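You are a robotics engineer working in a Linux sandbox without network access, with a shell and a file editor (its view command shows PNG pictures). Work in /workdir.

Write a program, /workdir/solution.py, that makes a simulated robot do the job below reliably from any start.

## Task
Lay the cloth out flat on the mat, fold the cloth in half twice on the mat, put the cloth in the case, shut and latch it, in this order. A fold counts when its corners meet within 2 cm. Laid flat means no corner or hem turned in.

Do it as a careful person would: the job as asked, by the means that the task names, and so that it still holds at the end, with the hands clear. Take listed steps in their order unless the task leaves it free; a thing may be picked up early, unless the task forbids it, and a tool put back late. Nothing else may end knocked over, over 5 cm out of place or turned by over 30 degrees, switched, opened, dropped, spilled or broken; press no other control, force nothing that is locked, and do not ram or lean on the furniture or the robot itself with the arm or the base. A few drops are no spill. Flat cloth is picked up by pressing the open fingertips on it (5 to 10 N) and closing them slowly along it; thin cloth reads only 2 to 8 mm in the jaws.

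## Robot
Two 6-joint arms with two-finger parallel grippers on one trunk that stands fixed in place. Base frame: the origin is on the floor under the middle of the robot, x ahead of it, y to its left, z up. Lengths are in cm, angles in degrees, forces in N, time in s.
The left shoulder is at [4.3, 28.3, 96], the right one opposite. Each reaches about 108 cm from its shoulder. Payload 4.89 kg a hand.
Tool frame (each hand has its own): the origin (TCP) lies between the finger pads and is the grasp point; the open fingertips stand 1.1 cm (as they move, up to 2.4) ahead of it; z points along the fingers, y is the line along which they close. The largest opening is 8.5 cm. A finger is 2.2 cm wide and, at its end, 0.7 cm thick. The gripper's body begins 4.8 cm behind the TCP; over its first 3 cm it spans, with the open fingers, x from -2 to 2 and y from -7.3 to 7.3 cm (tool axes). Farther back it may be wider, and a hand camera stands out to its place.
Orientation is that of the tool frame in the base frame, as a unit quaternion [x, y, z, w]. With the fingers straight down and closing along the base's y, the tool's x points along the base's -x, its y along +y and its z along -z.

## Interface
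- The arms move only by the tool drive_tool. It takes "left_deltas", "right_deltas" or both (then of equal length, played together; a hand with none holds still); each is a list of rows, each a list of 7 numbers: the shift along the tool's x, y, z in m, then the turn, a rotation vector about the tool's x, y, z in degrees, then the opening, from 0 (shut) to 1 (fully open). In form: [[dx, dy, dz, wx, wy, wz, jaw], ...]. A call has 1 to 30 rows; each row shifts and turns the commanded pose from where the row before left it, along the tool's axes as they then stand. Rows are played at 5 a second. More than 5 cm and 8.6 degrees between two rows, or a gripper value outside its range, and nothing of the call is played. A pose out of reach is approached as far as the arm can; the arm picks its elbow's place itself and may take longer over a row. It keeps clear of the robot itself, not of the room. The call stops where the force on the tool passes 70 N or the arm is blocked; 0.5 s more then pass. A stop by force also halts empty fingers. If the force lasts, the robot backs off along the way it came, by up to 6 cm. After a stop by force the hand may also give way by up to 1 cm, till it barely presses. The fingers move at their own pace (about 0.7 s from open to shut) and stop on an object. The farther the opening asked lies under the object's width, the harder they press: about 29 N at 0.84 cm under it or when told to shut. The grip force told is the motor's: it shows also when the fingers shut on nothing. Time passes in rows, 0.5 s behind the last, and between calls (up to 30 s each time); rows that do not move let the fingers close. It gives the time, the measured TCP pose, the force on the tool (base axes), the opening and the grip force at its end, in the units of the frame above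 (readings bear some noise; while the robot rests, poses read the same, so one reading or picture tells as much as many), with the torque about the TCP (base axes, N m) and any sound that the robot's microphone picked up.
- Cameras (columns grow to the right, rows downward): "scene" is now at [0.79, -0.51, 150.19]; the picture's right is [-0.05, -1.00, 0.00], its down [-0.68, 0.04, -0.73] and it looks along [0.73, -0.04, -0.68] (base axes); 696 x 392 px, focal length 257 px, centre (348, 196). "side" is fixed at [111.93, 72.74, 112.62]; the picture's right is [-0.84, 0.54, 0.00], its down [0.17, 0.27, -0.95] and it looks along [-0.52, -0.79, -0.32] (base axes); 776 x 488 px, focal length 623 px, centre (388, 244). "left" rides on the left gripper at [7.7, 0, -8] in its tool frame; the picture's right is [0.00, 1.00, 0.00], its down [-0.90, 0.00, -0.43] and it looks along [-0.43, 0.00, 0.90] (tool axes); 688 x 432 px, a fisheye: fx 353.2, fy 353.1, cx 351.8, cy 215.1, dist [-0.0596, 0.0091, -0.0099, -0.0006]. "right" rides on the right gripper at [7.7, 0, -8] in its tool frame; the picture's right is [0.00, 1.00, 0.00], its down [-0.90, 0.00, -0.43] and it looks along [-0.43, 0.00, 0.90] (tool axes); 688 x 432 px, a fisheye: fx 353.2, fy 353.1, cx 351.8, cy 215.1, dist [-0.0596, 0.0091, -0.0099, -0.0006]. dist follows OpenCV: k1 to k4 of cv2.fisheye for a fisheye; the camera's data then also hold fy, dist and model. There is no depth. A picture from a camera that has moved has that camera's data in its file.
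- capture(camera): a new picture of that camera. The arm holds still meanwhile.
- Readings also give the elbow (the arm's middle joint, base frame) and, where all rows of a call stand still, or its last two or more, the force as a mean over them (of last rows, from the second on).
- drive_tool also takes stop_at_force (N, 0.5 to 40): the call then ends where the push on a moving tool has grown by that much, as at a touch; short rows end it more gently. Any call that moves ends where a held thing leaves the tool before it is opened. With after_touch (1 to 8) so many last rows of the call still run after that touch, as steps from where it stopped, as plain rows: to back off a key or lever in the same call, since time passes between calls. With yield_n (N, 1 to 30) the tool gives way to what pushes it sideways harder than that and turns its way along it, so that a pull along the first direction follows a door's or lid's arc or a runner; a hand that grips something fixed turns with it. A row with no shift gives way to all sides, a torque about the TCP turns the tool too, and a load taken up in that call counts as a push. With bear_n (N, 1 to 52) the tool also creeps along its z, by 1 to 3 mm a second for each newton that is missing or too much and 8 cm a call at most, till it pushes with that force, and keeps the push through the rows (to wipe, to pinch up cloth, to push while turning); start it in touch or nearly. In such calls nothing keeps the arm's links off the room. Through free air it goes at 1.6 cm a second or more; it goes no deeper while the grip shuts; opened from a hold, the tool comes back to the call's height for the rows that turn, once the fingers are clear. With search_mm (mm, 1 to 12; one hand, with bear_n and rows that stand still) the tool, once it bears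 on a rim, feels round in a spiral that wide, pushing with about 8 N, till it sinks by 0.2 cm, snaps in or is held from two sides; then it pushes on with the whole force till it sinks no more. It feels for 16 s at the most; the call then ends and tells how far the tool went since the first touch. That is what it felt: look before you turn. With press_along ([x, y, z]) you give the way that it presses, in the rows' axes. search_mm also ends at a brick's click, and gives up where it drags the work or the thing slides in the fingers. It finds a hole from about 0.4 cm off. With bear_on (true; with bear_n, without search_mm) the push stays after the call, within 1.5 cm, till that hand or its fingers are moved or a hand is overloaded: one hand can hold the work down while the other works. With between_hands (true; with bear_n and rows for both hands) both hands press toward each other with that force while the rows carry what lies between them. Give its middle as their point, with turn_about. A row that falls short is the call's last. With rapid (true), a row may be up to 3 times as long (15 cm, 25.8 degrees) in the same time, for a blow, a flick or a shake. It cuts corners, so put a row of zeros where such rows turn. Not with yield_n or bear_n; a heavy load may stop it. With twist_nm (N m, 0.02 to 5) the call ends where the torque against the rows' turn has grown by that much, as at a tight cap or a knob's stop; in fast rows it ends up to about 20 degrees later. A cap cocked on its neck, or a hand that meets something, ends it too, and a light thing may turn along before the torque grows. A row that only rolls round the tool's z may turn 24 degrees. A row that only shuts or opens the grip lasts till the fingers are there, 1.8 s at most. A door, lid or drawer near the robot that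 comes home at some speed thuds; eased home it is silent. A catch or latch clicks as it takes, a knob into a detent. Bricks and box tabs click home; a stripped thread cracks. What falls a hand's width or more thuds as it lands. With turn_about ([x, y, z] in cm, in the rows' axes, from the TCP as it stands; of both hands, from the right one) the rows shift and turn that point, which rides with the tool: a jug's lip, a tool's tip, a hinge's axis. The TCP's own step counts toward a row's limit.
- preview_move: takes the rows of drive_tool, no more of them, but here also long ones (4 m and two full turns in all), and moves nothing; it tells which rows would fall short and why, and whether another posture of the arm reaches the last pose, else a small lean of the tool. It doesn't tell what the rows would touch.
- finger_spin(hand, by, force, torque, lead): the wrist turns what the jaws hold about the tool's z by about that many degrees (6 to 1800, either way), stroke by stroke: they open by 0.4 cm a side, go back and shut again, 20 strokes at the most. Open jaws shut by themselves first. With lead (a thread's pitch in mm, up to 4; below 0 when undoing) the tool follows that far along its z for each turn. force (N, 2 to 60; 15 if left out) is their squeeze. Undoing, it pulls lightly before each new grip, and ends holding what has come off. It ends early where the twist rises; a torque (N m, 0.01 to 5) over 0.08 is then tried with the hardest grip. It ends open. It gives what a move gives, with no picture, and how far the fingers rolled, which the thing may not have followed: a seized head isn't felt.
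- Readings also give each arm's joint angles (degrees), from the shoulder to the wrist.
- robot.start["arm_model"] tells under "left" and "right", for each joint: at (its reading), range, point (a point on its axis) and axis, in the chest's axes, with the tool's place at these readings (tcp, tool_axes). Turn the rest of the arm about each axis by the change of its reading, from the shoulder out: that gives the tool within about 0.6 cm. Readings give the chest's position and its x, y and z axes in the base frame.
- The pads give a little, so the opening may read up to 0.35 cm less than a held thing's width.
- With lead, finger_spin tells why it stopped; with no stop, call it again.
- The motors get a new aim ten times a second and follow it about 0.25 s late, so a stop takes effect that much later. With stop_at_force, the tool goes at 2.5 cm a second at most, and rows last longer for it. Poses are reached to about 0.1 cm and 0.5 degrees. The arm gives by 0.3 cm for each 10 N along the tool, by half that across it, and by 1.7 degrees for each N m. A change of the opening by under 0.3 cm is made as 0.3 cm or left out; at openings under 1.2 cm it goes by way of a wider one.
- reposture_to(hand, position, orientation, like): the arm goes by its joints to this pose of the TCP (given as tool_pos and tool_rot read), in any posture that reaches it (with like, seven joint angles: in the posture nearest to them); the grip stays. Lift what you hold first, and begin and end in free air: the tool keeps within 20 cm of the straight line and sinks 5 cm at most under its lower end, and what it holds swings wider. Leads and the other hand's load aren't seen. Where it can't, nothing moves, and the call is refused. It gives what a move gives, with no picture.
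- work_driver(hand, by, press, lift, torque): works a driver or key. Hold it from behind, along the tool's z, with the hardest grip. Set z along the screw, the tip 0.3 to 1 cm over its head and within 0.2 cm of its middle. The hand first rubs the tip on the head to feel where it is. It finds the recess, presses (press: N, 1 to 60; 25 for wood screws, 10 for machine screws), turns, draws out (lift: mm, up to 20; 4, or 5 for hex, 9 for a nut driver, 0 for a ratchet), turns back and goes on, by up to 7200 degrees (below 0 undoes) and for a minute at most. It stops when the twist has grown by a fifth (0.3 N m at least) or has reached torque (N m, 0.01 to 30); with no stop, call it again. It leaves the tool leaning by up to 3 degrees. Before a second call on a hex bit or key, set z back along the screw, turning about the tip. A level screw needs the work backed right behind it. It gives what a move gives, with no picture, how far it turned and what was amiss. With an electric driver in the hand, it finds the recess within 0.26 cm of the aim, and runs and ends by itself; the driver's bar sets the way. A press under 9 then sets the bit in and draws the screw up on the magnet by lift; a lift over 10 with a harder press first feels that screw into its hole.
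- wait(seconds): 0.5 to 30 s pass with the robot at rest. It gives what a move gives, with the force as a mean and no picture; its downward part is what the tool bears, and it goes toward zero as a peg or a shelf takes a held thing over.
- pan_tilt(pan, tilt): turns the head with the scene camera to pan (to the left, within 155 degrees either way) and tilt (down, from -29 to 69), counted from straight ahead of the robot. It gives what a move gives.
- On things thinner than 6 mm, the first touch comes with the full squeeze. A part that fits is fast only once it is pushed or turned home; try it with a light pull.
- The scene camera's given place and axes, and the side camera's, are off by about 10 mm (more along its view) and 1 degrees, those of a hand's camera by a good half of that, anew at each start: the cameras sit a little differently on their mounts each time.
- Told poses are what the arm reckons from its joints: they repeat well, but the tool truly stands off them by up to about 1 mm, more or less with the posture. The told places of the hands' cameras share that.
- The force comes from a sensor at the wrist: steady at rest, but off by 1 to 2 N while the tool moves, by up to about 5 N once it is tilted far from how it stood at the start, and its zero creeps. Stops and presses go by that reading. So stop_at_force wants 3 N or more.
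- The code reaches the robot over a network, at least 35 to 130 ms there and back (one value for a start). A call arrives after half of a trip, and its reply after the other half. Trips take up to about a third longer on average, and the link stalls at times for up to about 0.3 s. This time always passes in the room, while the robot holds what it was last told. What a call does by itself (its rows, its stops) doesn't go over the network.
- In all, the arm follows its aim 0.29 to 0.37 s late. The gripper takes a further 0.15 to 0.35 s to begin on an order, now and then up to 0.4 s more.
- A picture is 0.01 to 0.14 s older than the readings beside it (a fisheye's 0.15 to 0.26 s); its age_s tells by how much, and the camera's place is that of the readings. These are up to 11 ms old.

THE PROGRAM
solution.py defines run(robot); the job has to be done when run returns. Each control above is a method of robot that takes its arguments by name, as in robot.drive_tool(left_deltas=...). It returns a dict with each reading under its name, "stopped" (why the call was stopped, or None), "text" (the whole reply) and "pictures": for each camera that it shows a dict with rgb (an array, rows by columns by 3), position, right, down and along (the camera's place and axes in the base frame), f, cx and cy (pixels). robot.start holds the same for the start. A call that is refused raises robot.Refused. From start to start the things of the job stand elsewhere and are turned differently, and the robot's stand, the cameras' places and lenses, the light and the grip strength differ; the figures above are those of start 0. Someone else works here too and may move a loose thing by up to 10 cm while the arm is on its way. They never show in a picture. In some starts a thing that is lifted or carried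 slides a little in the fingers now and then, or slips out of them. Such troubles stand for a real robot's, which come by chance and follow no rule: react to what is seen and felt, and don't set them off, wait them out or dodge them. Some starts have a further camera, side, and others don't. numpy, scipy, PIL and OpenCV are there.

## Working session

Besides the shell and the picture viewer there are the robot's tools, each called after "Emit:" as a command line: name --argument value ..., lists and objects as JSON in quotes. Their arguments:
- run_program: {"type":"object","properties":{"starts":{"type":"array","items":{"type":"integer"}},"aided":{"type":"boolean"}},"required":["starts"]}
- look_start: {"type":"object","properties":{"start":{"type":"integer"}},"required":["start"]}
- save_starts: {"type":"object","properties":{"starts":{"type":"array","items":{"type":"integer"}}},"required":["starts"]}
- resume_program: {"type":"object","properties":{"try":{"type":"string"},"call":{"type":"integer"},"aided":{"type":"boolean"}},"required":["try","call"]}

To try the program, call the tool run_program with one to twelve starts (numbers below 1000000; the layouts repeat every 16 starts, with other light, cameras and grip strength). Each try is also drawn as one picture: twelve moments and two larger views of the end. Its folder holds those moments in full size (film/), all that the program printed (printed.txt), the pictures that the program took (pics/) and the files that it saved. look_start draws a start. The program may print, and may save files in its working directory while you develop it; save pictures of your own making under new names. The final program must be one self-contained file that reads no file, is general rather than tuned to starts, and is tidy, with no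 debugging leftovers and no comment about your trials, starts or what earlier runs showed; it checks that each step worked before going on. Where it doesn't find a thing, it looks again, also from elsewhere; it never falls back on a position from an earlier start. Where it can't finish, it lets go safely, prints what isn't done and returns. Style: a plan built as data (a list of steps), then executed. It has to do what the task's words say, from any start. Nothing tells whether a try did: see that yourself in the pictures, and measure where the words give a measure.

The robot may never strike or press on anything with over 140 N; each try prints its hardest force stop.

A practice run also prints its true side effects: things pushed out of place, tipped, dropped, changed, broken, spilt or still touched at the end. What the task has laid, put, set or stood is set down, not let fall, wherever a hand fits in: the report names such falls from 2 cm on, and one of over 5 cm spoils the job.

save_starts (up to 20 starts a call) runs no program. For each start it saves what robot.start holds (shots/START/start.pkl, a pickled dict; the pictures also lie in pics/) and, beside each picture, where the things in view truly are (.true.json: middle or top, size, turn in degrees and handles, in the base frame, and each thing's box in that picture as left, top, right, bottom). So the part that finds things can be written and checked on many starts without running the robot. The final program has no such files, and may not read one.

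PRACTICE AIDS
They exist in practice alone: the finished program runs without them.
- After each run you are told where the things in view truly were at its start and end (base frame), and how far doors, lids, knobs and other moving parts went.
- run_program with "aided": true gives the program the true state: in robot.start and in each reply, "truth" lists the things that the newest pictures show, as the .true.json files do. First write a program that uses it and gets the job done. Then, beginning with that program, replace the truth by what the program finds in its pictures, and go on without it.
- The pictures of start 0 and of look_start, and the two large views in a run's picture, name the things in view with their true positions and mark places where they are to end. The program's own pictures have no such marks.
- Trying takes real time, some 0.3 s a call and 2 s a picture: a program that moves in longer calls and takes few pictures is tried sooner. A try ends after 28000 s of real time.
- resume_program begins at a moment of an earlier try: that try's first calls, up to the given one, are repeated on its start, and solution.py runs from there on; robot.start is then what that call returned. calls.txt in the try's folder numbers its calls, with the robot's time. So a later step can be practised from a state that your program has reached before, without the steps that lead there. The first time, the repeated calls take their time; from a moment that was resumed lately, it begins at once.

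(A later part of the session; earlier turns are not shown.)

```bash
cd /workdir/dev && cat p9_case.py dbg.py e43.py e44.py build.py; cat /tmp/s.py; cat /tmp/an.py /tmp/an2.py; nproc
```

```text
# ---------------------------------------------------------------- handling the case

def check_case_in_place(job):
    """Make sure with one picture that the case still stands where it was last seen."""
    view = job.eyes.look("right")[0]
    rays = case_outline(view)
    share = np.mean(np.abs(case_misfit(job.case, [(view, rays)])) < 0.8) if len(rays) > 20 else 0.0
    DBG.log("in place?", round(share, 2), len(rays))  #DBG
    if share < 0.5:
        DBG.save("moved", view.picture["rgb"][:, :, ::-1])  #DBG
        raise Trouble("the case has been moved")


def carrying_route(job, goal):
    """Poses of the right hand, on a side wall, that take the case from its place to a goal."""
    case, arm = job.case, job.hands.arm["right"]
    turn = wrap(goal.yaw - case.yaw)
    options = []
    for turn in (turn, turn - np.copysign(360, turn)):
        shares = np.linspace(0, 1, 3 + int(abs(turn) / 15))
        cases = [replace(case, centre=case.centre + share * (goal.centre - case.centre), yaw=case.yaw + share * turn)
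                 for share in shares]
        for wall in (-1, 1):
            for front, flip in ((-1.0, 180), (1.0, 0)):
                route = [pose(stage.place(front, wall * (CASE_HALF - 0.15)), case.z + 3.0,
                              wrap(case.yaw + flip) + share * turn) for stage, share in zip(cases, shares)]
                if arm.can_follow(route):
                    room = min(arm.clearance(shifted(step, z=up), stage.lid_surface())
                               for step, stage in zip(route, cases) for up in (0, 6, 12))
                    options.append((min(room, 3) - abs(turn) / 200, room, route))
    DBG.log("carry options", [round(o[1], 1) for o in options])  #DBG
    if not options or max(option[1] for option in options) < 0:
        return None
    return max(options, key=lambda option: option[0])[2]


def move_case(job, goal):
    """Carry the open case by a side wall, just clear of the table, and set it down at the goal."""
    hands = job.hands
    for _ in range(4):
        if distance(job.case.centre, goal.centre) < 2.5 and abs(wrap(job.case.yaw - goal.yaw)) < 12:
            return
        halfway = replace(goal, yaw=job.case.yaw + wrap(goal.yaw - job.case.yaw) / 2)
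        stage, route = next(((stage, route) for stage in (goal, halfway) if (route := carrying_route(job, stage))),
                            (None, None))
        if route is None:
            raise Trouble("the hand cannot take the case")
        job.travel({"right": shifted(route[0], z=9)}, {"right": 5.0})
        check_case_in_place(job)
        hands.go({"right": shifted(route[0], z=4)}, openings={"right": 3.0})
        if hands.touch({"right": route[0]}, 5.0):
            raise Trouble("the fingers met the case's rim")
        hands.set_opening({"right": 0})
        hands.go({"right": shifted(route[0], z=0.9)}, 4)
        if hands.holds("right"):
            hands.go({"right": [shifted(step, z=0.9) for step in route[1:]]}, 10)
            hands.go({"right": route[-1]}, 3)
            job.case = replace(job.case, centre=stage.centre, yaw=stage.yaw)
        hands.set_opening({"right": 3.0})
        find_case(job)
    raise Trouble("the case did not get to its place")


def clear_mat(job):
    """Set the case aside, its lid turned away, so that the hands have room over the mat."""
    job.rest("left")
    find_case(job)
    job.home = job.home or job.case
    move_case(job, replace(job.case, centre=job.mat.place(-5, -45), yaw=job.mat.yaw + 90))


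def return_case(job):
    """Put the case back where it stood."""
    job.rest("left")
    find_case(job, free_lid=True)
    move_case(job, job.home)


LID_GAP = 2.8                  # the jaws' opening round the lid


def lid_route(case, corner, swing, flip):
    """Poses with the jaws loosely round a front corner of the lid, from open to nearly shut.

    The hand leans ever more toward the given side, so that the lid rests on the lower finger.
    """
    outward = heading(case.yaw + corner * swing)
    route = []
    for angle in np.linspace(case.lid - 3.5, 3, 12):
        lean = np.radians(np.clip(92 - angle, 0, 48))
        along = np.append(-np.sin(lean) * outward, -np.cos(lean))
        spot = case.on_lid(LID_LENGTH - 1.4, corner * (CASE_HALF - 1.4), 0, angle)
        normal = case.on_lid(0, 0, 1, angle) - case.on_lid(0, 0, 0, angle)
        closing = unit(normal - (normal @ along) * along)
        axes = np.column_stack([np.cross(flip * closing, along), flip * closing, along])
        route.append(pose_of(spot + closing * LID_GAP / 2 - TIP * along, axes))
    route = np.array(route)
    route[:, 3] = np.degrees(np.unwrap(np.radians(route[:, 3])))
    return [*route, shifted(route[-1], *(3.5 * outward))]


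def shut_lid(job):
    """Tip the lid over and ease it down."""
    hands = job.hands
    find_case(job, free_lid=True)
    if job.case.lid > 70:
        routes = (lid_route(job.case, corner, swing, flip)
                  for swing in (0, 45, 90, 120) for corner in (-1, 1) for flip in (-1, 1))
        route = next(filter(hands.arm["right"].can_follow, routes), None)
        if route is None:
            raise Trouble("the lid is out of reach")
        job.travel({"right": shifted(route[0], z=5)}, {"right": LID_GAP})
        check_case_in_place(job)
        if hands.touch({"right": route[0]}):
            raise Trouble("the fingers met the lid's edge")
        hands.go({"right": route[1:-2]}, 10)
        hands.go({"right": route[-2:]}, 3)
        DBG.log("lid sounds", hands.heard("thud"))  #DBG
        job.case = replace(job.case, lid=0.0)
        find_case(job, free_lid=True)
    if job.case.lid > 5:
        raise Trouble("the lid is not shut")
    job.case = replace(job.case, lid=0.0)


def latch_is_shut(job):
    """Whether, seen from above, the yellow latch lies flat against the case's front."""
    case = job.case
    point = case.place(LATCH_FRONT + 1)[:2]
    yaw = wrap(case.yaw - 90, 180)
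    job.travel({"right": job.view_pose(point, 18, yaw)}, {"right": FULL_OPENING})
    view = job.eyes.look("right")[0]
    grid = Grid(point, 10, 0.1)
    yellow = grid.points[largest_patch(view.from_above(grid, case.z + LATCH_HEIGHT + 1) == YELLOW)]
    if len(yellow) < 50:
        raise Trouble("the latch is not where it was")
    reach = np.percentile((yellow - case.centre) @ heading(case.yaw), 99)
    DBG.log("latch reach", round(reach, 2), DBG.truth.get("case latch", {}).get("now")); DBG.top("latch", grid, case.z + LATCH_HEIGHT + 1, [view])  #DBG
    return reach < LATCH_FRONT + LATCH_LENGTH / 2


def shut_latch(job):
    """Sweep the shut fingers up along the latch's tip until it clicks home."""
    hands, arm = job.hands, job.hands.arm["right"]
    if latch_is_shut(job):
        return
    case = job.case
    yaw = wrap(case.yaw, 180)
    start = arm.within_reach(pose(case.place(LATCH_FRONT + LATCH_LENGTH + 2.4), case.z + 0.9, yaw), heading(yaw))
    start[:2] += 2 * np.radians(start[4:])
    inward = -heading(case.yaw)
    job.travel({"right": shifted(start, *-inward, z=8)}, {"right": 0})
    check_case_in_place(job)
    hands.go({"right": [shifted(start, *-inward), start]}, 6)
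    hands.trace({"right": [shifted(start, *(3.8 * inward), z=3.9)]}, 2)
    DBG.log("click", hands.heard("click"))  #DBG
    hands.go({"right": shifted(start, z=7)}, 8)
    find_case(job)
    if not latch_is_shut(job):
        raise Trouble("the latch did not take")


# ---------------------------------------------------------------- the plan

def withdraw(job):
    job.rest(*HANDS)


PLAN = [
    ("find the mat", survey_mat),
    ("make room on the mat", clear_mat),
    ("lay the cloth out flat", spread_cloth),
    ("fold the cloth once", fold_first),
    ("fold the cloth again", fold_second),
    ("put the cloth in the case", stow_cloth),
    ("put the case back", return_case),
    ("shut the lid", shut_lid),
    ("latch the lid", shut_latch),
    ("bring the hands clear", withdraw),
]
MOST_SETBACKS = 12


def release_safely(job):
    """Lower whatever is still held, let go and lift the hands clear."""
    hands = job.hands
    held = [hand for hand in HANDS if hands.holds(hand)]
    if held and min(hands.pose(hand)[2] for hand in held) > job.mat.z + 8:
        job.rest(*set(HANDS) - set(held))
        shift = job.mat.place(-4, 0) - np.mean([hands.pose(hand)[:2] for hand in held], axis=0)
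        job.travel({hand: shifted(at_height(hands.pose(hand), job.mat.z + 8), *shift) for hand in held})
    if held:
        hands.touch({hand: at_height(hands.pose(hand), job.mat.z + 2.5) for hand in held}, 6.0)
    hands.set_opening({hand: max(hands.opening[hand], 3.0) for hand in HANDS})
    job.rise(*HANDS)


def execute(job, index=0):
    """Work through the plan; after a setback, go on from the step that mends it."""
    actions = [action for _, action in PLAN]
    setbacks = 0
    while index < len(PLAN):
        name, action = PLAN[index]
        DBG.state(job, str(index)); DBG.log("STEP", name)  #DBG
        if DBG.stop(index): return  #DBG
        try:
            action(job)
            index += 1
        except (Trouble, job.robot.Refused) as trouble:
            print(f"Setback in '{name}': {trouble}.")
            DBG.log("TROUBLE", trouble)  #DBG
            setbacks += 1
            if isinstance(trouble, Rumpled):
                index = actions.index(spread_cloth)
            try:
                release_safely(job)
            except (Trouble, job.robot.Refused) as further:
                print(f"While letting go: {further}.")
            if setbacks > MOST_SETBACKS:
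                print("Not done: " + "; ".join(name for name, _ in PLAN[index:]) + ".")
                return
            if DBG.give_up(setbacks): return  #DBG
    print("The cloth is folded and in the case, which is shut and latched.")


def run(robot):
    robot = DBG.wrap(robot)  #DBG
    execute(Job(robot))
import os, pickle, time
np.set_printoptions(precision=2, suppress=True, linewidth=200)
class TimeUp(Exception): pass
def pick():
    for i in range(999):
        try: os.close(os.open('/tmp/lock%d'%i,os.O_CREAT|os.O_EXCL)); return i
        except FileExistsError: pass
class _Debug:
    def __init__(s): s.f=None; s.n=0; s.views=[]; s.t=0; s.truth={}; s.t0=time.time(); s.calls=0
    def log(s,*a):
        if s.f is None: s.f=open('log.txt','w')
        print('[%d %.0fs]'%(s.calls,s.t),*a,file=s.f,flush=True)
    def drive(s,h,opt):
        r=h.reading; s.t=r['time_s']
        extra=[l for l in r['text'].split('\n') if any(w in l for w in ('sound','heard','click','thud','short'))]
        s.log('  drive',opt or '',' | '.join('%s %s w%.2f F%s'%(k[0],np.round(h.pose(k),1),h.width(k),np.round(h.force(k),1)) for k in HANDS),(r['stopped'] or '')[:90],extra or '')
    def view(s,v):
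        s.log('  view',v.camera,len(s.views)); s.views.append(v)
        if len(s.views)>12: s.views[-13]=None
        pickle.dump((v.camera,v.picture,v.tool_axes,v.position,v.axes,dict(s.truth)),open('view%03d.pkl'%(len(s.views)-1),'wb')) if s.keep else None
    keep=False
    def wrap(s,robot):
        class W:
            def __getattr__(w,k):
                a=getattr(robot,k)
                if k in('start','Refused'): return a
                def f(**kw):
                    if s.t>s.limit: s.log('TIME LIMIT'); raise TimeUp()
                    r=a(**kw); s.calls+=1
                    for t in r.get('truth') or []: s.truth.setdefault(t['name'],{}).update(t)
                    return r
                return f
        for t in robot.start.get('truth') or []: s.truth.setdefault(t['name'],{}).update(t)
        return W()
    def cloth(s,tag=''):
        t=s.truth.get('cloth')
        if t: s.log('TRUE cloth',tag,t['own_corners'],'top',t['top_z'],s.gaps())
    def gaps(s):
        t=s.truth.get('cloth')
        if not t: return ''
        K=np.array(t['own_corners']); return 'd01,12,23,30,02,13=%s open %.2f'%(np.round([distance(K[a],K[b]) for a,b in((0,1),(1,2),(2,3),(3,0),(0,2),(1,3))],1),t['lies_open'])
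    def save(s,name,img):
        s.n+=1; cv2.imwrite('d%03d_%s.jpg'%(s.n,name),img); s.log('  saved d%03d_%s'%(s.n,name))
    def top(s,name,grid,z,views,marks=(),lines=()):
        ims=[]
        for v in views:
            im=v.from_above(grid,z,np.ascontiguousarray(v.picture['rgb'][:,:,::-1]))
            px=lambda p:tuple(int(round(x)) for x in ((np.asarray(p[:2])-grid.origin)/grid.cell)[::-1])
            for l in lines: cv2.polylines(im,[np.array([px(p) for p in l])],True,(255,255,255),1)
            t=s.truth.get('cloth')
            if t:
                for p in t['own_corners']: cv2.circle(im,px(p),4,(0,255,0),1)
            for p in marks: cv2.drawMarker(im,px(p),(0,0,255),cv2.MARKER_CROSS,9,1)
            ims.append(im[::-1,::-1])
        s.save(name,np.hstack(ims))
    stop_at=99; most=99; limit=1e9
    def stop(s,i): return i>=s.stop_at
    def give_up(s,n): return n>=s.most
    def photo(s,job,cam=None):
        if cam: im=job.robot.capture(camera=cam)['pictures'][cam]['rgb'][60:,100:600,::-1]
        else:
            try:
                p=job.robot.capture(camera='side')['pictures']['side']; v=View('side',p); c=np.array(s.truth['cloth']['centre']) if 'cloth' in s.truth else np.append(job.mat.centre,80)
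                x,y=np.clip(v.pixels(c).astype(int),(130,130),(640,355)); im=p['rgb'][y-130:y+130,x-130:x+130,::-1]
            except Exception: im=job.robot.capture(camera='scene')['pictures']['scene']['rgb'][20:320,190:500,::-1]
        s.save('photo',np.ascontiguousarray(im))
    def state(s,job,name):
        d={k:v for k,v in job.__dict__.items() if k not in('robot','hands','eyes','shape')}
        for k in('mat','case','home'):
            if d.get(k) is not None: d[k]=dict(d[k].__dict__)
        pickle.dump(dict(d=d,cast=job.eyes.cast,error=job.eyes.error,model=job.robot.start['arm_model'],opening=job.hands.opening,empty=job.hands.empty,calls=s.calls),open('state_%s_%d.pkl'%(name,s.calls),'wb'))
    def load(s,robot,path):
        st=pickle.load(open(path,'rb')); robot.start['arm_model']=st['model']; s.calls=st['calls']
        if 'left_tool_pos' not in robot.start: robot.start.update(robot.wait(seconds=.5))
        job=Job(robot); job.__dict__.update(st['d'])
        for k,c in(('mat',Mat),('case',Case),('home',Case)):
            if st['d'].get(k) is not None: setattr(job,k,c(**st['d'][k]))
        job.eyes.cast,job.eyes.error=st['cast'],st['error']; job.hands.opening=st['opening']; job.hands.empty=st['empty']
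        return job
DBG=_Debug()


def run(robot):
    global CREASE_EXTRA
    CREASE_EXTRA=[0,0.8][pick()%2]; DBG.log('VARIANT',CREASE_EXTRA); DBG.limit=950
    try: execute(Job(DBG.wrap(robot)))
    except TimeUp: print('time up')
OVERHANG=2.9
def find_brink(job,views):
    mat=job.mat; out=[]
    for view in views:
        xs=-mat.size[0]/2-1-np.arange(0,20,0.1); ys=np.linspace(-15,15,31)
        pts=np.array([[np.append(mat.place(x,y),mat.z-0.2) for x in xs] for y in ys])
        kinds=cv2.remap(view.kinds,view.pixels(pts).astype(np.float32),None,cv2.INTER_NEAREST)
        for row in kinds:
            i=np.argmax(row!=TABLE)
            if i>0 and row[i]==OTHER_THING: out.append(xs[i])
    DBG.log('brink',np.percentile(out,[10,30,50,70,90]),len(out))
    return np.median(out)
def take_hem(job,left,right,brink,lean=65):
    hands,mat=job.hands,job.mat
    along=unit(left-right); inward=-across(along); ahead=heading(mat.yaw); side=across(ahead)
    half=distance(left,right)/2; middle=(left+right)/2
    def pressing(mid,along,z):
        return {h:pose(mid+SIDE[h]*(half-2.2)*along-(OVERHANG+1.0)*across(along),z,bearing(along)-90-90*SIDE[h]) for h in HANDS}
    job.travel(pressing(middle,along,mat.z+3),dict.fromkeys(HANDS,0))
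    hands.go(pressing(middle,along,mat.z+0.6))
    hands.play({h:[hands.pose(h)]*5 for h in HANDS},bear_n=7,bear_on=True)
    goal=mat.place(brink-OVERHANG,mat.local(middle)[1])
    to=pressing(goal,side,0)
    hands.trace({h:[at_height(to[h],hands.pose(h)[2]-0.2)] for h in HANDS},5,bear_n=7,bear_on=True)
    DBG.cloth('dragged'); DBG.log('goal',goal+half*side,goal-half*side); DBG.photo(job); DBG.photo(job,'left')
    hands.go({h:shifted(hands.pose(h),z=9) for h in HANDS},openings=dict.fromkeys(HANDS,7.))
    views=job.eyes.look(*HANDS)
    sh=Shape(job,views,Grid(goal,(14,44),0.1),mat.z-0.6); ends=sh.quad()[[0,3]]
    DBG.cloth('over'); DBG.log('ends',ends.ravel()); DBG.top('hem',sh.grid,mat.z-.6,views,ends)
    ys=mat.local(ends)[:,1]
    def at(back,height,opening):
        return {h:edge_pose(np.append(mat.place(brink-back,y-SIDE[h]*1.8),mat.z+height),ahead,-SIDE[h]*side,lean,0,opening) for h,y in zip(HANDS,ys)}
    def route(*st): return {h:[at(*s)[h] for s in st] for h in HANDS}
    hands.go(route((7,2,6),(5,-3.6,6),(0.7,-3.6,6)),12,dict.fromkeys(HANDS,6.))
    DBG.photo(job,'left'); DBG.photo(job)
    hands.go(route((0.5,-0.2,3.5)),4,dict.fromkeys(HANDS,3.5))
    DBG.photo(job,'left')
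    shares=np.maximum(np.linspace(1,-0.4,6),0)
    hands.play(route(*[(0.5,0.1,3.5*s) for s in shares[:-1]]),dict.fromkeys(HANDS,3.5*shares[1:]))
    DBG.photo(job,'left'); DBG.photo(job,'right'); DBG.cloth('shut'); DBG.log('FACE',[(hands.width(h),hands.pose(h)) for h in HANDS])
    carry(job,{h:[pose(hands.pose(h)[:2]+3*ahead,mat.z+6,hands.pose(h)[3],40*ahead)] for h in HANDS})
def run(robot):
    job=DBG.load(DBG.wrap(robot),'/workdir/runs/036_start9/state_3_472.pkl'); mat=job.mat
    shape=look_at_cloth(job,mat.place(-5,0)); brink=find_brink(job,shape.views)
    for k in range(2):
        c=shape.quad(); take_hem(job,c[0],c[3],brink)
        span,hem=hand_span(job),near_line(job)
        hang_abreast(job,(hem+job.side+3,0,job.side+1,20),span)
        DBG.photo(job); DBG.cloth('hanging')
        carry(job,abreast(job,[(hem+job.side-6,0,job.side-6,25),(hem+9.5,0,4.5,42),(hem+2.3,0,1.3,48)],span),9)
        slip_off(job,-heading(mat.yaw),*HANDS); DBG.photo(job)
        shape=look_at_cloth(job,mat.place(-5,0)); lies_flat(job,shape)
import sys,glob,os
os.chdir('/workdir/dev')
final=sys.argv[1]=='final'
parts=sorted(glob.glob('p[0-9]_*.py'))
src=[open(p).read() for p in parts]
if final:
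    out=''.join(l for l in ''.join(src).splitlines(True) if '#DBG' not in l).rstrip()+'\n'
    assert 'DBG' not in out
else:
    out=src[0]+open('dbg.py').read()+''.join(src[1:])+'\n'+(open(sys.argv[1]).read() if sys.argv[1]!='lib' else '')
compile(out,'s','exec')
open('/workdir/dev/lib.py' if sys.argv[1]=='lib' else '/workdir/solution.py','w').write(out)
def sub(f,a,b,n=1):
    s=open(f).read(); assert a in s,(f,a); open(f,'w').write(s.replace(a,b,n))
import re,sys,glob,numpy as np
from ast import literal_eval as L
for d in sorted(glob.glob('runs/075_*')):
    hist={k:[] for k in range(4)}; K=None; last=set(); op=0
    for l in open(d+'/log.txt'):
        m=re.search(r'TRUE cloth look (\[\[.*?\]\]).*open ([\d.]+)',l)
        if m: K=np.array(L(m[1])); op=float(m[2]); continue
        if 'GRIP [' in l:
            for h,lay,w,x,y,rd in re.findall(r"\('(\w+)', ([\d.]+), ([\d.]+), array\(\[ *([-\d.]+) *, *([-\d.]+) *\]\), ([\d.]+)",l):
                dd=np.linalg.norm(K[:,:2]-[float(x),float(y)],axis=1); k=int(dd.argmin())
                t={'0':'P','1.3':'S','1':'H'}.get(lay,'?')
                if dd[k]<6: hist[k].append('%s%s'%(t,rd[1:])); last.add(k)
        m=re.search(r'flat\?.*gaps \[(.*?)\]',l)
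        if m and op>.7 and last:
            g=[float(v) for v in m[1].split()]
            c=K[:,:2]-K[:,:2].mean(0)
            for gi,dirn in zip(g,((-1,1),(1,1),(1,-1),(-1,-1))):
                k=int((c@dirn).argmax())
                if not hist[k] or not hist[k][-1][0] in 'PSH' or hist[k][-1].endswith('|'): hist[k].append('[%.1f]'%gi)
                else: hist[k][-1]+='|'
            last=set()
    print(d[-2:]); [print('   ',k,' '.join(v)) for k,v in hist.items()]
import re,sys,glob,numpy as np,collections,pickle
R=collections.defaultdict(list)
for d in sorted(glob.glob(sys.argv[1]+'_*')):
    st=pickle.load(open(sorted(glob.glob(d+'/state_1_*'))[0],'rb')); e=st['empty']
    print(d[-2:],e)
    for l in open(d+'/log.txt'):
        if 'GRIP [' in l:
            for h,lay,w,x,y,rd in re.findall(r"\('(\w+)', ([\d.]+), ([\d.]+), array\(\[ *([-\d.]+) *, *([-\d.]+) *\]\), ([\d.]+)",l):
                R[lay,round(float(w),1)].append(round(float(rd)-e[h],2))
for k,v in sorted(R.items()): print(k,len(v),sorted(v))
2
```

```bash
cd /workdir && ls runs/076_start9 && ls runs | tail -20 && cut -c1-220 runs/076_start9/log.txt | grep -v "  view\|saved\|drive" && python3 dev/mont.py 6 1500 runs/076_start9/d*.jpg; cat dev/mont.py dev/rows.py; cat shots/0/pics/000_scene.true.json | head -c 2500
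```

```text
calls.txt
d001_look.jpg
d002_photo.jpg
d003_photo.jpg
d004_hem.jpg
d005_photo.jpg
d006_photo.jpg
d007_photo.jpg
d008_photo.jpg
d009_photo.jpg
d010_photo.jpg
d011_photo.jpg
d012_look.jpg
d013_photo.jpg
d014_photo.jpg
d015_hem.jpg
d016_photo.jpg
d017_photo.jpg
d018_photo.jpg
d019_photo.jpg
d020_photo.jpg
d021_photo.jpg
d022_photo.jpg
d023_look.jpg
film
film.png
log.txt
pics
printed.txt
solution.py
068_start9
069_start9
070_start9
071_start9
072_start9
073_start9
074_start9
075_start32
075_start33
075_start34
075_start36
075_start37
075_start39
075_start40
075_start42
075_start43
075_start44
075_start45
075_start47
076_start9
[476 834s] TRUE cloth look [[91.7, -16.0, 74.4], [65.4, -12.8, 75.8], [66.8, 13.5, 74.9], [94.1, 10.9, 74.3]] top 75.8 d01,12,23,30,02,13=[26.5 26.4 27.4 27.  38.6 37.3] open 0.99
[476 834s] area 753
[476 834s] brink [-22.75 -22.65 -22.65 -22.58 -22.55] 62
[480 847s] TRUE cloth dragged [[82.4, -14.9, 74.4], [56.1, -12.3, 76.2], [55.8, 13.0, 74.2], [83.4, 12.4, 74.3]] top 76.2 d01,12,23,30,02,13=[26.5 25.4 27.6 27.3 38.5 36.9] open 0.99
[480 847s] goal [55.46 13.74] [ 55.41 -13.17]
[486 849s] TRUE cloth over [[82.4, -14.9, 74.4], [55.4, -12.4, 73.7], [55.9, 13.2, 73.8], [83.3, 12.4, 74.3]] top 74.8 d01,12,23,30,02,13=[27.1 25.6 27.4 27.3 38.6 37.3] open 0.98
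[486 849s] ends [ 56.14  14.09  55.54 -12.81]
[494 858s] TRUE cloth shut [[82.3, -14.9, 74.4], [56.6, -12.2, 74.9], [56.0, 13.3, 75.3], [83.3, 12.4, 74.3]] top 75.4 d01,12,23,30,02,13=[25.8 25.5 27.3 27.3 38.6 36.3] open 0.98
[494 858s] FACE [(0.16, array([ 57.99,  12.26,  74.41, -89.71,  65.58,   0.17])), (0.16, array([ 57.86, -11.  ,  74.33,  89.52,  65.29,  -0.7 ]))]
[497 864s] TRUE cloth hanging [[96.9, -15.0, 77.2], [95.0, -12.7, 103.2], [94.8, 12.5, 104.2], [96.4, 11.7, 77.6]] top 104.4 d01,12,23,30,02,13=[26.2 25.2 26.7 26.7 38.6 35.4] open 0.14
[505 879s] TRUE cloth look [[92.4, -15.1, 74.4], [66.6, -13.2, 75.4], [65.4, 12.5, 75.0], [92.4, 11.6, 74.3]] top 75.4 d01,12,23,30,02,13=[25.9 25.7 27.  26.7 38.6 35.8] open 1.00
[505 879s] area 764
[505 879s] flat? [27.68 27.62 27.57 27.31] [38.91 38.99] gaps [0.01 1.05 0.5  1.26] hem 0.91 over -1.7
[509 892s] TRUE cloth dragged [[81.8, -16.1, 74.4], [55.8, -12.5, 73.8], [55.8, 12.0, 75.1], [83.2, 11.3, 74.3]] top 75.1 d01,12,23,30,02,13=[26.3 24.5 27.4 27.4 38.3 36.3] open 0.97
[509 892s] goal [55.46 12.67] [ 55.41 -14.34]
[515 894s] TRUE cloth over [[81.8, -16.1, 74.4], [55.9, -12.7, 73.1], [55.7, 12.2, 73.5], [83.1, 11.3, 74.3]] top 74.7 d01,12,23,30,02,13=[26.2 24.9 27.4 27.4 38.5 36.3] open 0.97
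[515 894s] ends [ 56.24  12.86  56.24 -14.24]
[523 904s] TRUE cloth shut [[81.8, -16.1, 74.4], [57.1, -12.3, 74.7], [55.7, 12.4, 75.4], [83.0, 11.3, 74.3]] top 75.4 d01,12,23,30,02,13=[25.  24.7 27.3 27.4 38.7 35. ] open 0.98
[523 904s] FACE [(0.16, array([ 57.96,  11.03,  74.41, -90.19,  65.69,  -0.71])), (0.16, array([ 57.85, -12.43,  74.27,  89.9 ,  64.71,   0.03]))]
[526 910s] TRUE cloth hanging [[96.8, -14.8, 77.6], [95.3, -11.8, 102.9], [94.7, 13.1, 104.3], [96.1, 11.9, 77.7]] top 104.3 d01,12,23,30,02,13=[25.5 24.9 26.7 26.7 38.7 34.6] open 0.15
[534 925s] TRUE cloth look [[91.4, -14.7, 74.4], [66.9, -12.1, 75.4], [65.3, 13.0, 75.0], [92.1, 11.9, 74.3]] top 75.8 d01,12,23,30,02,13=[24.7 25.2 26.8 26.6 38.1 34.8] open 0.95
[534 925s] area 735
[534 925s] flat? [27.12 27.84 25.95 27.07] [38.07 38.28] gaps [0.08 1.16 0.41 0.96] hem 0.84 over -1.8
import sys,cv2,numpy as np,glob,os
# usage: mont.py cols width files...
cols=int(sys.argv[1]);W=int(sys.argv[2]);fs=sys.argv[3:]
ims=[]
for f in fs:
    im=cv2.imread(f);H=int(W*432/688);s=min(W/im.shape[1],H/im.shape[0]);im=cv2.resize(im,None,fx=s,fy=s,interpolation=cv2.INTER_AREA if s<1 else cv2.INTER_CUBIC)
    c=np.zeros((H,W,3),np.uint8);c[:im.shape[0],:im.shape[1]]=im[:H,:W]
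    p=f.split('/');cv2.putText(c,(p[-3][:14]+' ' if len(p)>2 else '')+p[-1][:-4],(3,13),0,.45,(0,0,255),1);ims.append(c)
while len(ims)%cols: ims.append(ims[0]*0)
cv2.imwrite('/tmp/m.png',np.vstack([np.hstack(ims[i:i+cols]) for i in range(0,len(ims),cols)]))
import sys,cv2,glob,numpy as np
# rows.py height pattern dirs... : one row (wrapped) per run of its debug pictures
H=int(sys.argv[1]);pat=sys.argv[2];rows=[];W=1900
for d in sys.argv[3:]:
    row=[]
    for f in sorted(glob.glob(d+'/d[0-9]*_'+pat+'.jpg')):
        im=cv2.imread(f)
        if im.shape[1]>1.7*im.shape[0] and 'both' not in f: im=im[:,:im.shape[1]//2]
        im=cv2.resize(im,(int(im.shape[1]*H/im.shape[0]),H),interpolation=cv2.INTER_AREA)
        cv2.putText(im,d.split('start')[-1]+':'+f.split('/')[-1][1:-4],(2,12),0,.42,(255,255,0),1)
        if sum(i.shape[1] for i in row)+im.shape[1]>W: rows.append(row);row=[]
        row.append(im)
    if row: rows.append(row)
rows=[np.hstack(r) for r in rows];W=max(r.shape[1] for r in rows)
cv2.imwrite('/tmp/m.png',np.vstack([np.pad(r,((0,2),(0,W-r.shape[1]),(0,0))) for r in rows]))
{"time_s": 0.0, "things": [{"name": "cloth", "centre": [77.1, 34.0, 75.6], "corners": [[73.2, 43.3, 74.1], [67.6, 35.0, 74.1], [72.6, 26.4, 74.1], [87.3, 34.7, 74.1]], "top_z": 80.4, "own_corners": [[87.3, 34.7, 74.1], [80.0, 28.3, 74.1], [67.6, 35.0, 74.1], [73.2, 43.3, 74.1]], "lies_open": 0.3, "box": [236, 187, 277, 221]}, {"name": "mat", "top": [81.0, 0.0, 74.2], "size": [35.0, 35.0], "yaw": -90.0}, {"name": "case", "top": [83.3, -41.7, 74.4], "size": [18.0, 18.0], "yaw": 172.0}, {"name": "case latch", "centre": [84.8, -30.5, 78.4], "handles": [[84.9, -29.6, 78.7]], "moves": "turns", "axis": [-0.99, 0.13, 0.0], "pivot": [84.6, -31.9, 77.8], "now": 75.0, "shut_open": [0.0, 75.0]}]}
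```

View /workdir/start0/pics/000_scene.png

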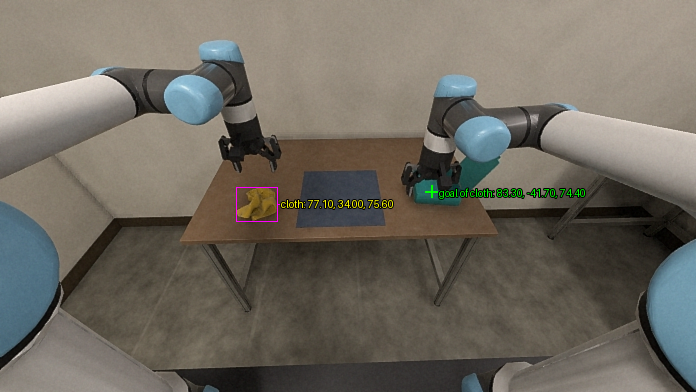

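```bash
cd /workdir && python3 dev/rows.py 135 'look' runs/075_*; python3 -c "
import cv2;print(cv2.imread('/tmp/m.png').shape)"
```

```text
(3288, 1890, 3)
```

View /tmp/m.png

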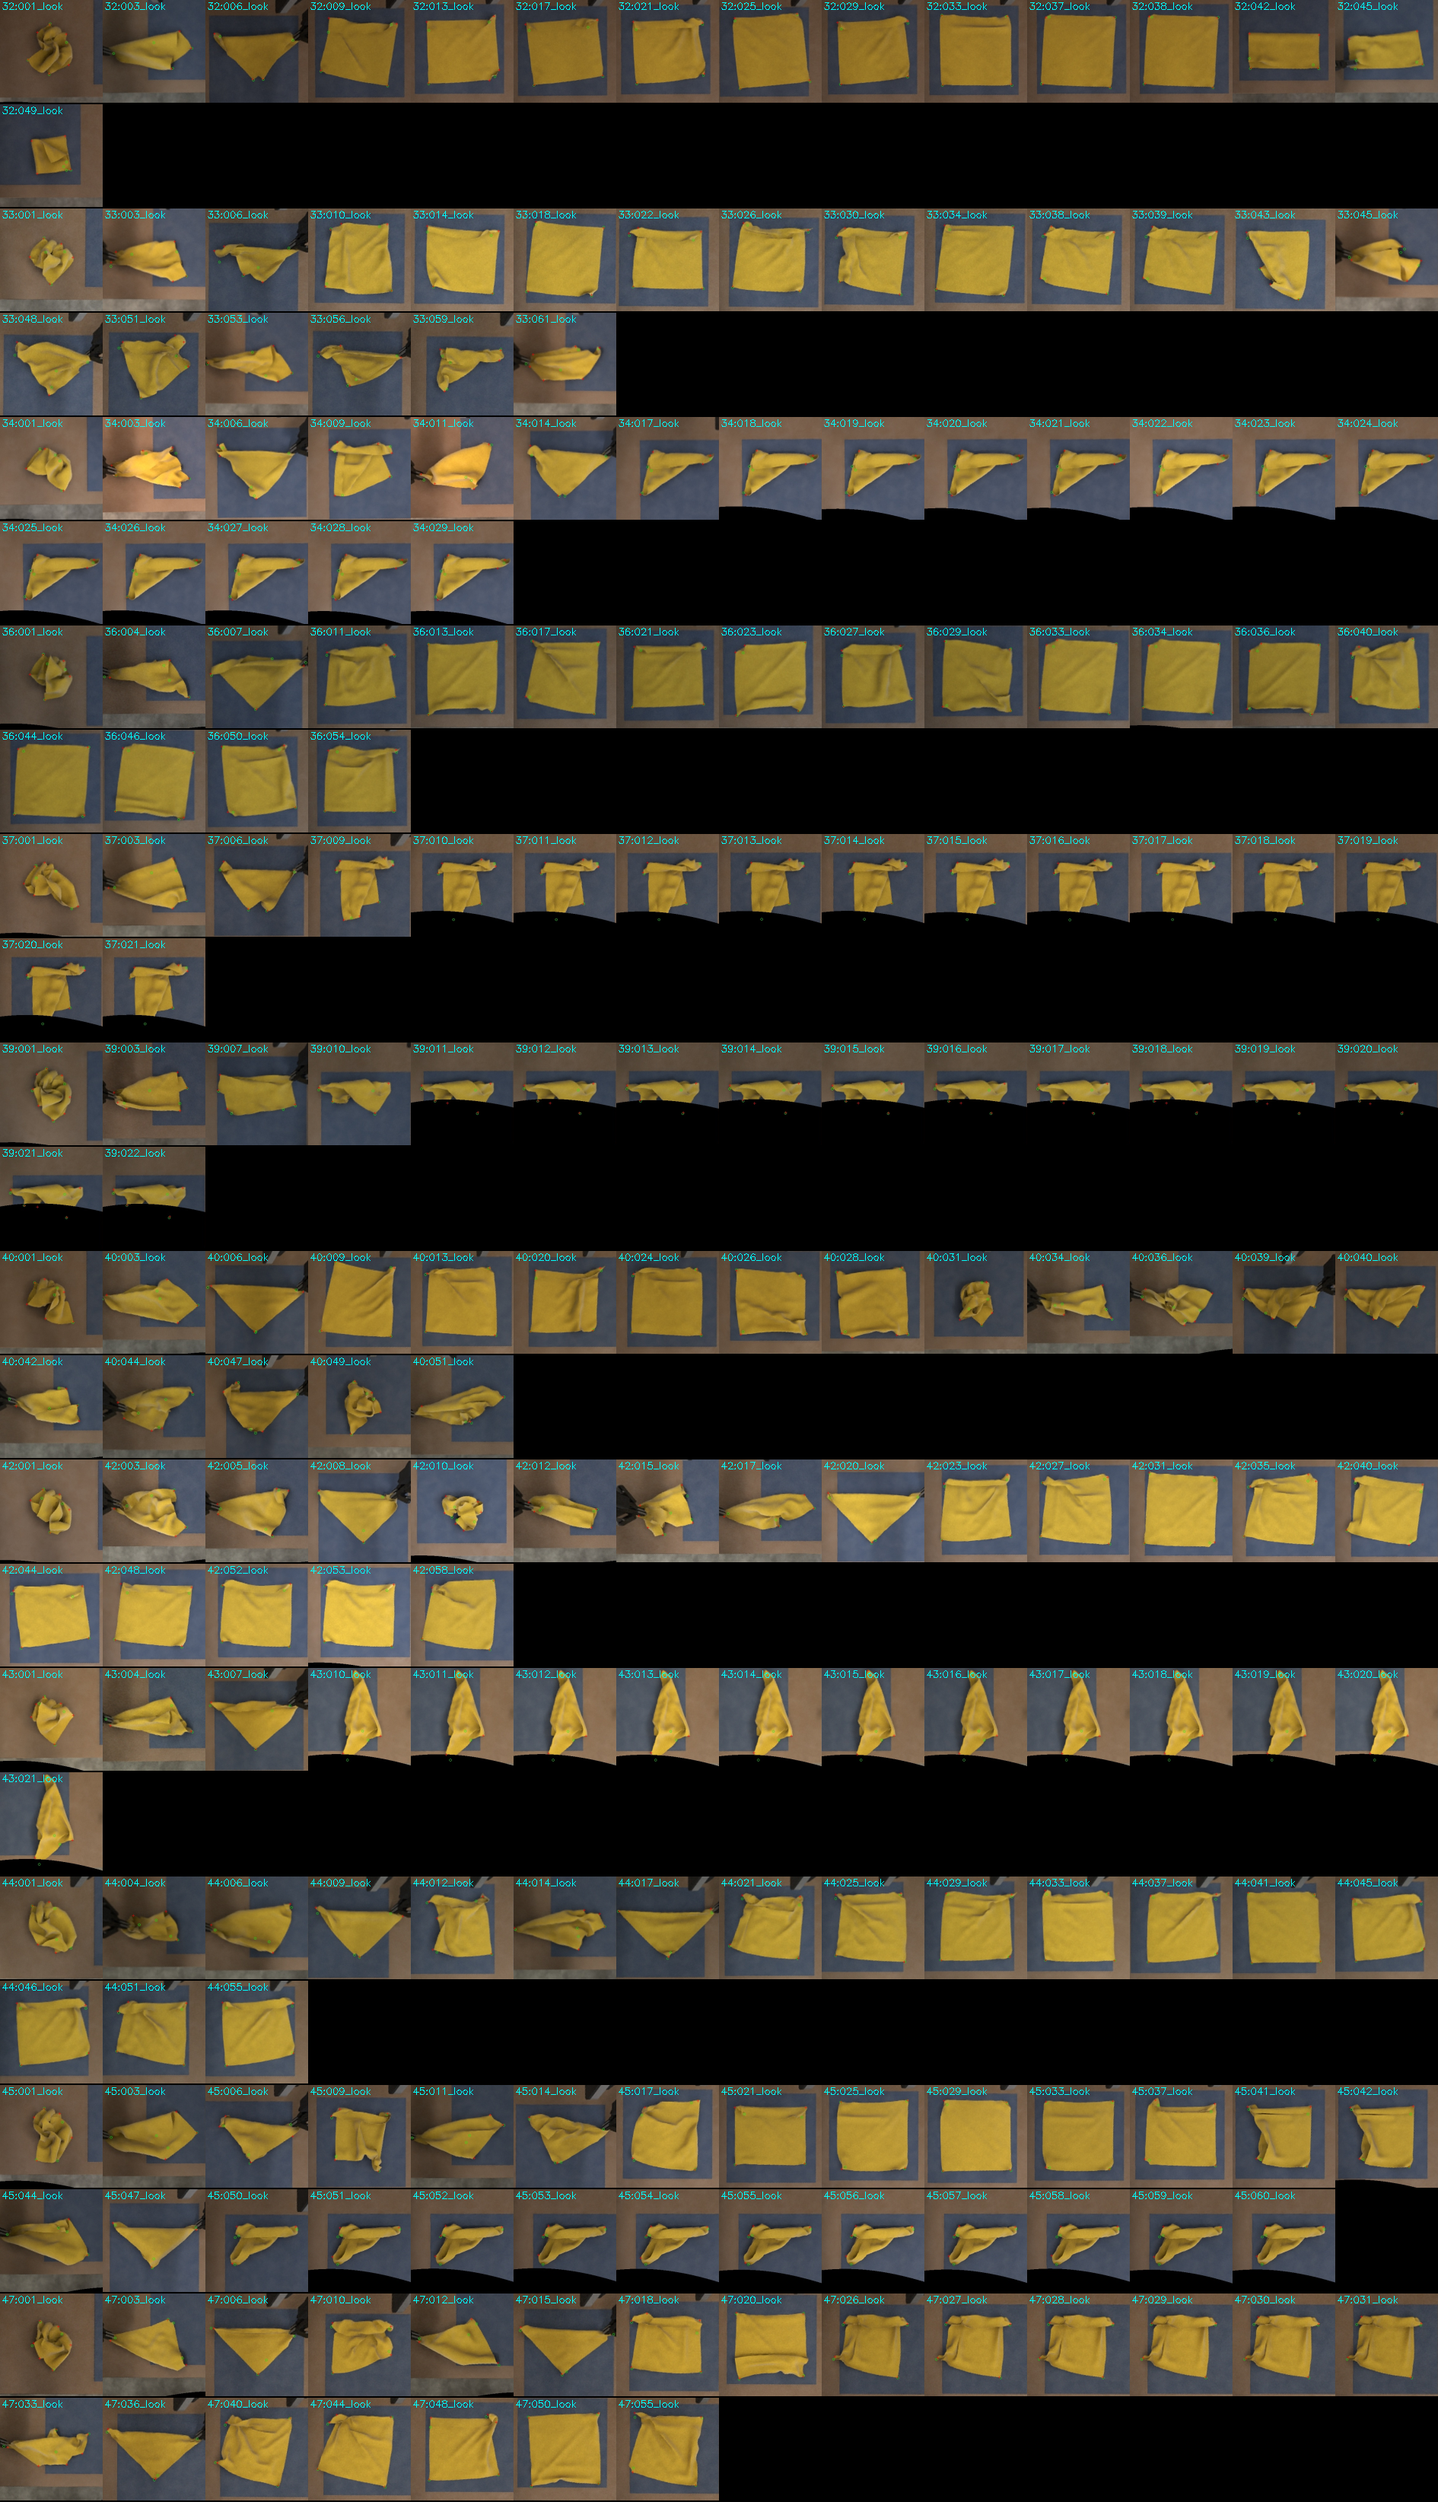

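```bash
cd /workdir && python3 /tmp/an.py; python3 /tmp/an2.py runs/075 | tail -12
```

```text
32
    0 [0.4] [0.6] S.15| [0.9] S.15| [0.8] S.15| [0.8] H.15
    1 S.19| [2.2] S.19| [1.6] S.23| [1.1] S.15| [0.5] H.19
    2 P.23| S.15| [0.8] P.19| [0.4] P.19| [0.4] S.15|
    3 S.19| P.11| [0.4] S.19| [0.5] S.15| [0.5] S.15|
33
    0 S.16| [0.8] S.16| [0.3] P.19| [0.8] S.16| [0.6] S.16 S.16 S.13
    1 P.06 P.13| S.19| [1.8] S.19| [1.2] S.19| [1.1] S.19| S.19
    2 S.26| S.19| [0.8] P.19| [1.0] P.19| [0.5] P.19| P.26 S.19 S.26
    3 [1.7] [1.4] S.19| [0.7] S.19| [0.3] S.26| [1.5] S.19 S.29 P.16
34
    0 S.2
    1 P.2 P.36
    2 S.28 P.24
    3 S.2
36
    0 P.19| [1.1] P.19| [0.2] [1.3] H.19| S.16| [0.9] [1.6] S.16| [0.8] [1.2] P.19|
    1 H.19| P.13| [0.3] H.0 H.16| P.29| [0.1] [0.3] H.16| P.26| [0.7] H.19| P.19| [0.6]
    2 S.0 P.19 H.19| P.19| [0.4] H.16 H.19| P.26| [1.4] [0.6] H.19| P.19| [0.2] H.35| S.16| [0.6]
    3 P.0 P.26| [1.3] S.19| [1.8] [1.3] H.19| S.19| [2.1] [1.4] S.26| [1.9] [2.1] S.19|
37
    0 S.14
    1 P.22
    2 S.25
    3 
39
    0 S.0 P.2
    1 
    2 S.2
    3 P.2
40
    0 S.2| [1.0] S.0| [0.6] H.2| H.23| P.23 S.23 S.2 P.27
    1 P.16| [0.1] P.0 P.0 P.17| [0.6] H.16| H.2| P.12 S.0 P.2
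    2 S.16| P.2| [0.5] P.2| [0.7] [0.3] S.2 S.2 S.0
    3 [0.9] S.2| [0.9] S.2| [1.4] [1.4] S.43 P.12
42
    0 S.2 S.0 P.16 S.16| [1.3] S.16| [1.1] S.16| [1.0] S.16| [0.8] S.16|
    1 [0.1] [0.6] P.12| [0.4] P.0 P.2| [0.4] S.2| [0.9] P.0 P.2|
    2 S.24 S.24 S.2| P.2| [0.4] P.2| [0.6] P.2| [0.5] P.2| [1.0]
    3 P.16 S.2 P.24| S.2| [1.4] S.24| [2.0] S.2| [1.1] S.2| [1.2]
43
    0 S.23
    1 
    2 S.0 P.21
    3 P.13
44
    0 P.2 S.16| [0.7] P.16| [0.3] P.2| [0.1] P.2| [1.2] P.2|
    1 S.07 P.23 S.2| [0.8] S.23| [0.7] S.2| [0.5] S.2| [0.2] S.2|
    2 S.2 S.16| S.2| [0.8] S.2| [1.2] S.2| [0.8] S.04 P.2| [1.0] S.0 P.2
    3 P.0 P.21| S.2| [1.2] S.2| [1.3] S.2| [1.4] S.23| [1.2] S.2
45
    0 S.15| [0.8] S.21| [0.2] S.21| [0.6] S.15
    1 S.21| [0.1] S.15| [0.6] S.21| [1.6] S.21 S.25
    2 P.21 S.21| S.21| [1.3] S.01| [1.6] S.36| P.29
    3 S.15 P.15| S.21| [1.1] S.21| [1.2] S.21| S.15
47
    0 S.16 P.2| H.2| P.29 S.13| [0.6] S.16| [0.0] [1.1]
    1 P.2 P.16| [0.8] P.07 P.16| [0.8] P.13| [0.5] [1.4]
    2 P.29| [0.1] P.2| P.23| [0.6] H.2| P.23|
    3 P.0 S.23| H.16| P.0 P.0 P.2| S.16| [0.6] H.16| P.0 P.13|
42 {'left': 0.0, 'right': 0.0}
43 {'left': 0.0, 'right': 0.0}
44 {'left': 0.0, 'right': 0.0}
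45 {'left': 0.0, 'right': 0.0}
47 {'left': 0.0, 'right': 0.0}
('0', 3.8) 44 [0.0, 0.0, 0.0, 0.0, 0.0, 0.11, 0.12, 0.12, 0.13, 0.13, 0.16, 0.16, 0.19, 0.19, 0.19, 0.19, 0.19, 0.19, 0.19, 0.19, 0.19, 0.19, 0.19, 0.19, 0.2, 0.2, 0.2, 0.2, 0.2, 0.2, 0.2, 0.2, 0.2, 0.2, 0.23, 0.23, 0.23, 0.26, 0.26, 0.27, 0.29, 0.29, 0.29, 0.36]
('0', 4.5) 36 [0.0, 0.0, 0.0, 0.0, 0.0, 0.06, 0.07, 0.12, 0.13, 0.13, 0.15, 0.16, 0.16, 0.16, 0.16, 0.19, 0.2, 0.2, 0.2, 0.2, 0.2, 0.2, 0.2, 0.2, 0.2, 0.2, 0.2, 0.21, 0.21, 0.22, 0.23, 0.23, 0.24, 0.24, 0.26, 0.29]
('0', 5.7) 7 [0.13, 0.16, 0.2, 0.2, 0.26, 1.17, 1.21]
('1', 3.8) 22 [0.0, 0.15, 0.16, 0.16, 0.16, 0.16, 0.16, 0.16, 0.19, 0.19, 0.19, 0.19, 0.19, 0.19, 0.19, 0.19, 0.2, 0.2, 0.2, 0.2, 0.23, 0.35]
('1.3', 3.8) 120 [0.0, 0.0, 0.0, 0.0, 0.0, 0.0, 0.0, 0.0, 0.04, 0.07, 0.13, 0.13, 0.14, 0.15, 0.15, 0.15, 0.15, 0.15, 0.15, 0.15, 0.15, 0.15, 0.15, 0.15, 0.15, 0.15, 0.16, 0.16, 0.16, 0.16, 0.16, 0.16, 0.16, 0.16, 0.16, 0.16, 0.16, 0.16, 0.16, 0.16, 0.16, 0.16, 0.16, 0.16, 0.16, 0.19, 0.19, 0.19, 0.19, 0.19, 0.19, 0.19, 0.19, 0.19, 0.19, 0.19, 0.19, 0.19, 0.19, 0.19, 0.19, 0.19, 0.2, 0.2, 0.2, 0.2, 0.2, 0.2, 0.2, 0.2, 0.2, 0.2, 0.2, 0.2, 0.2, 0.2, 0.2, 0.2, 0.2, 0.2, 0.2, 0.2, 0.2, 0.2, 0.2, 0.2, 0.2, 0.2, 0.2, 0.2, 0.21, 0.21, 0.21, 0.21, 0.21, 0.21, 0.21, 0.21, 0.21, 0.21, 0.23, 0.23, 0.23, 0.23, 0.23, 0.23, 0.24, 0.24, 0.24, 0.25, 0.25, 0.26, 0.26, 0.26, 0.26, 0.28, 0.29, 0.36, 0.43, 1.01]
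('2', 4.6) 1 [0.19]
('4', 4.5) 1 [0.95]
```

```bash
cd /workdir && python3 dev/mont.py 6 310 runs/076_start9/d*.jpg
```

```text
(no output)
```

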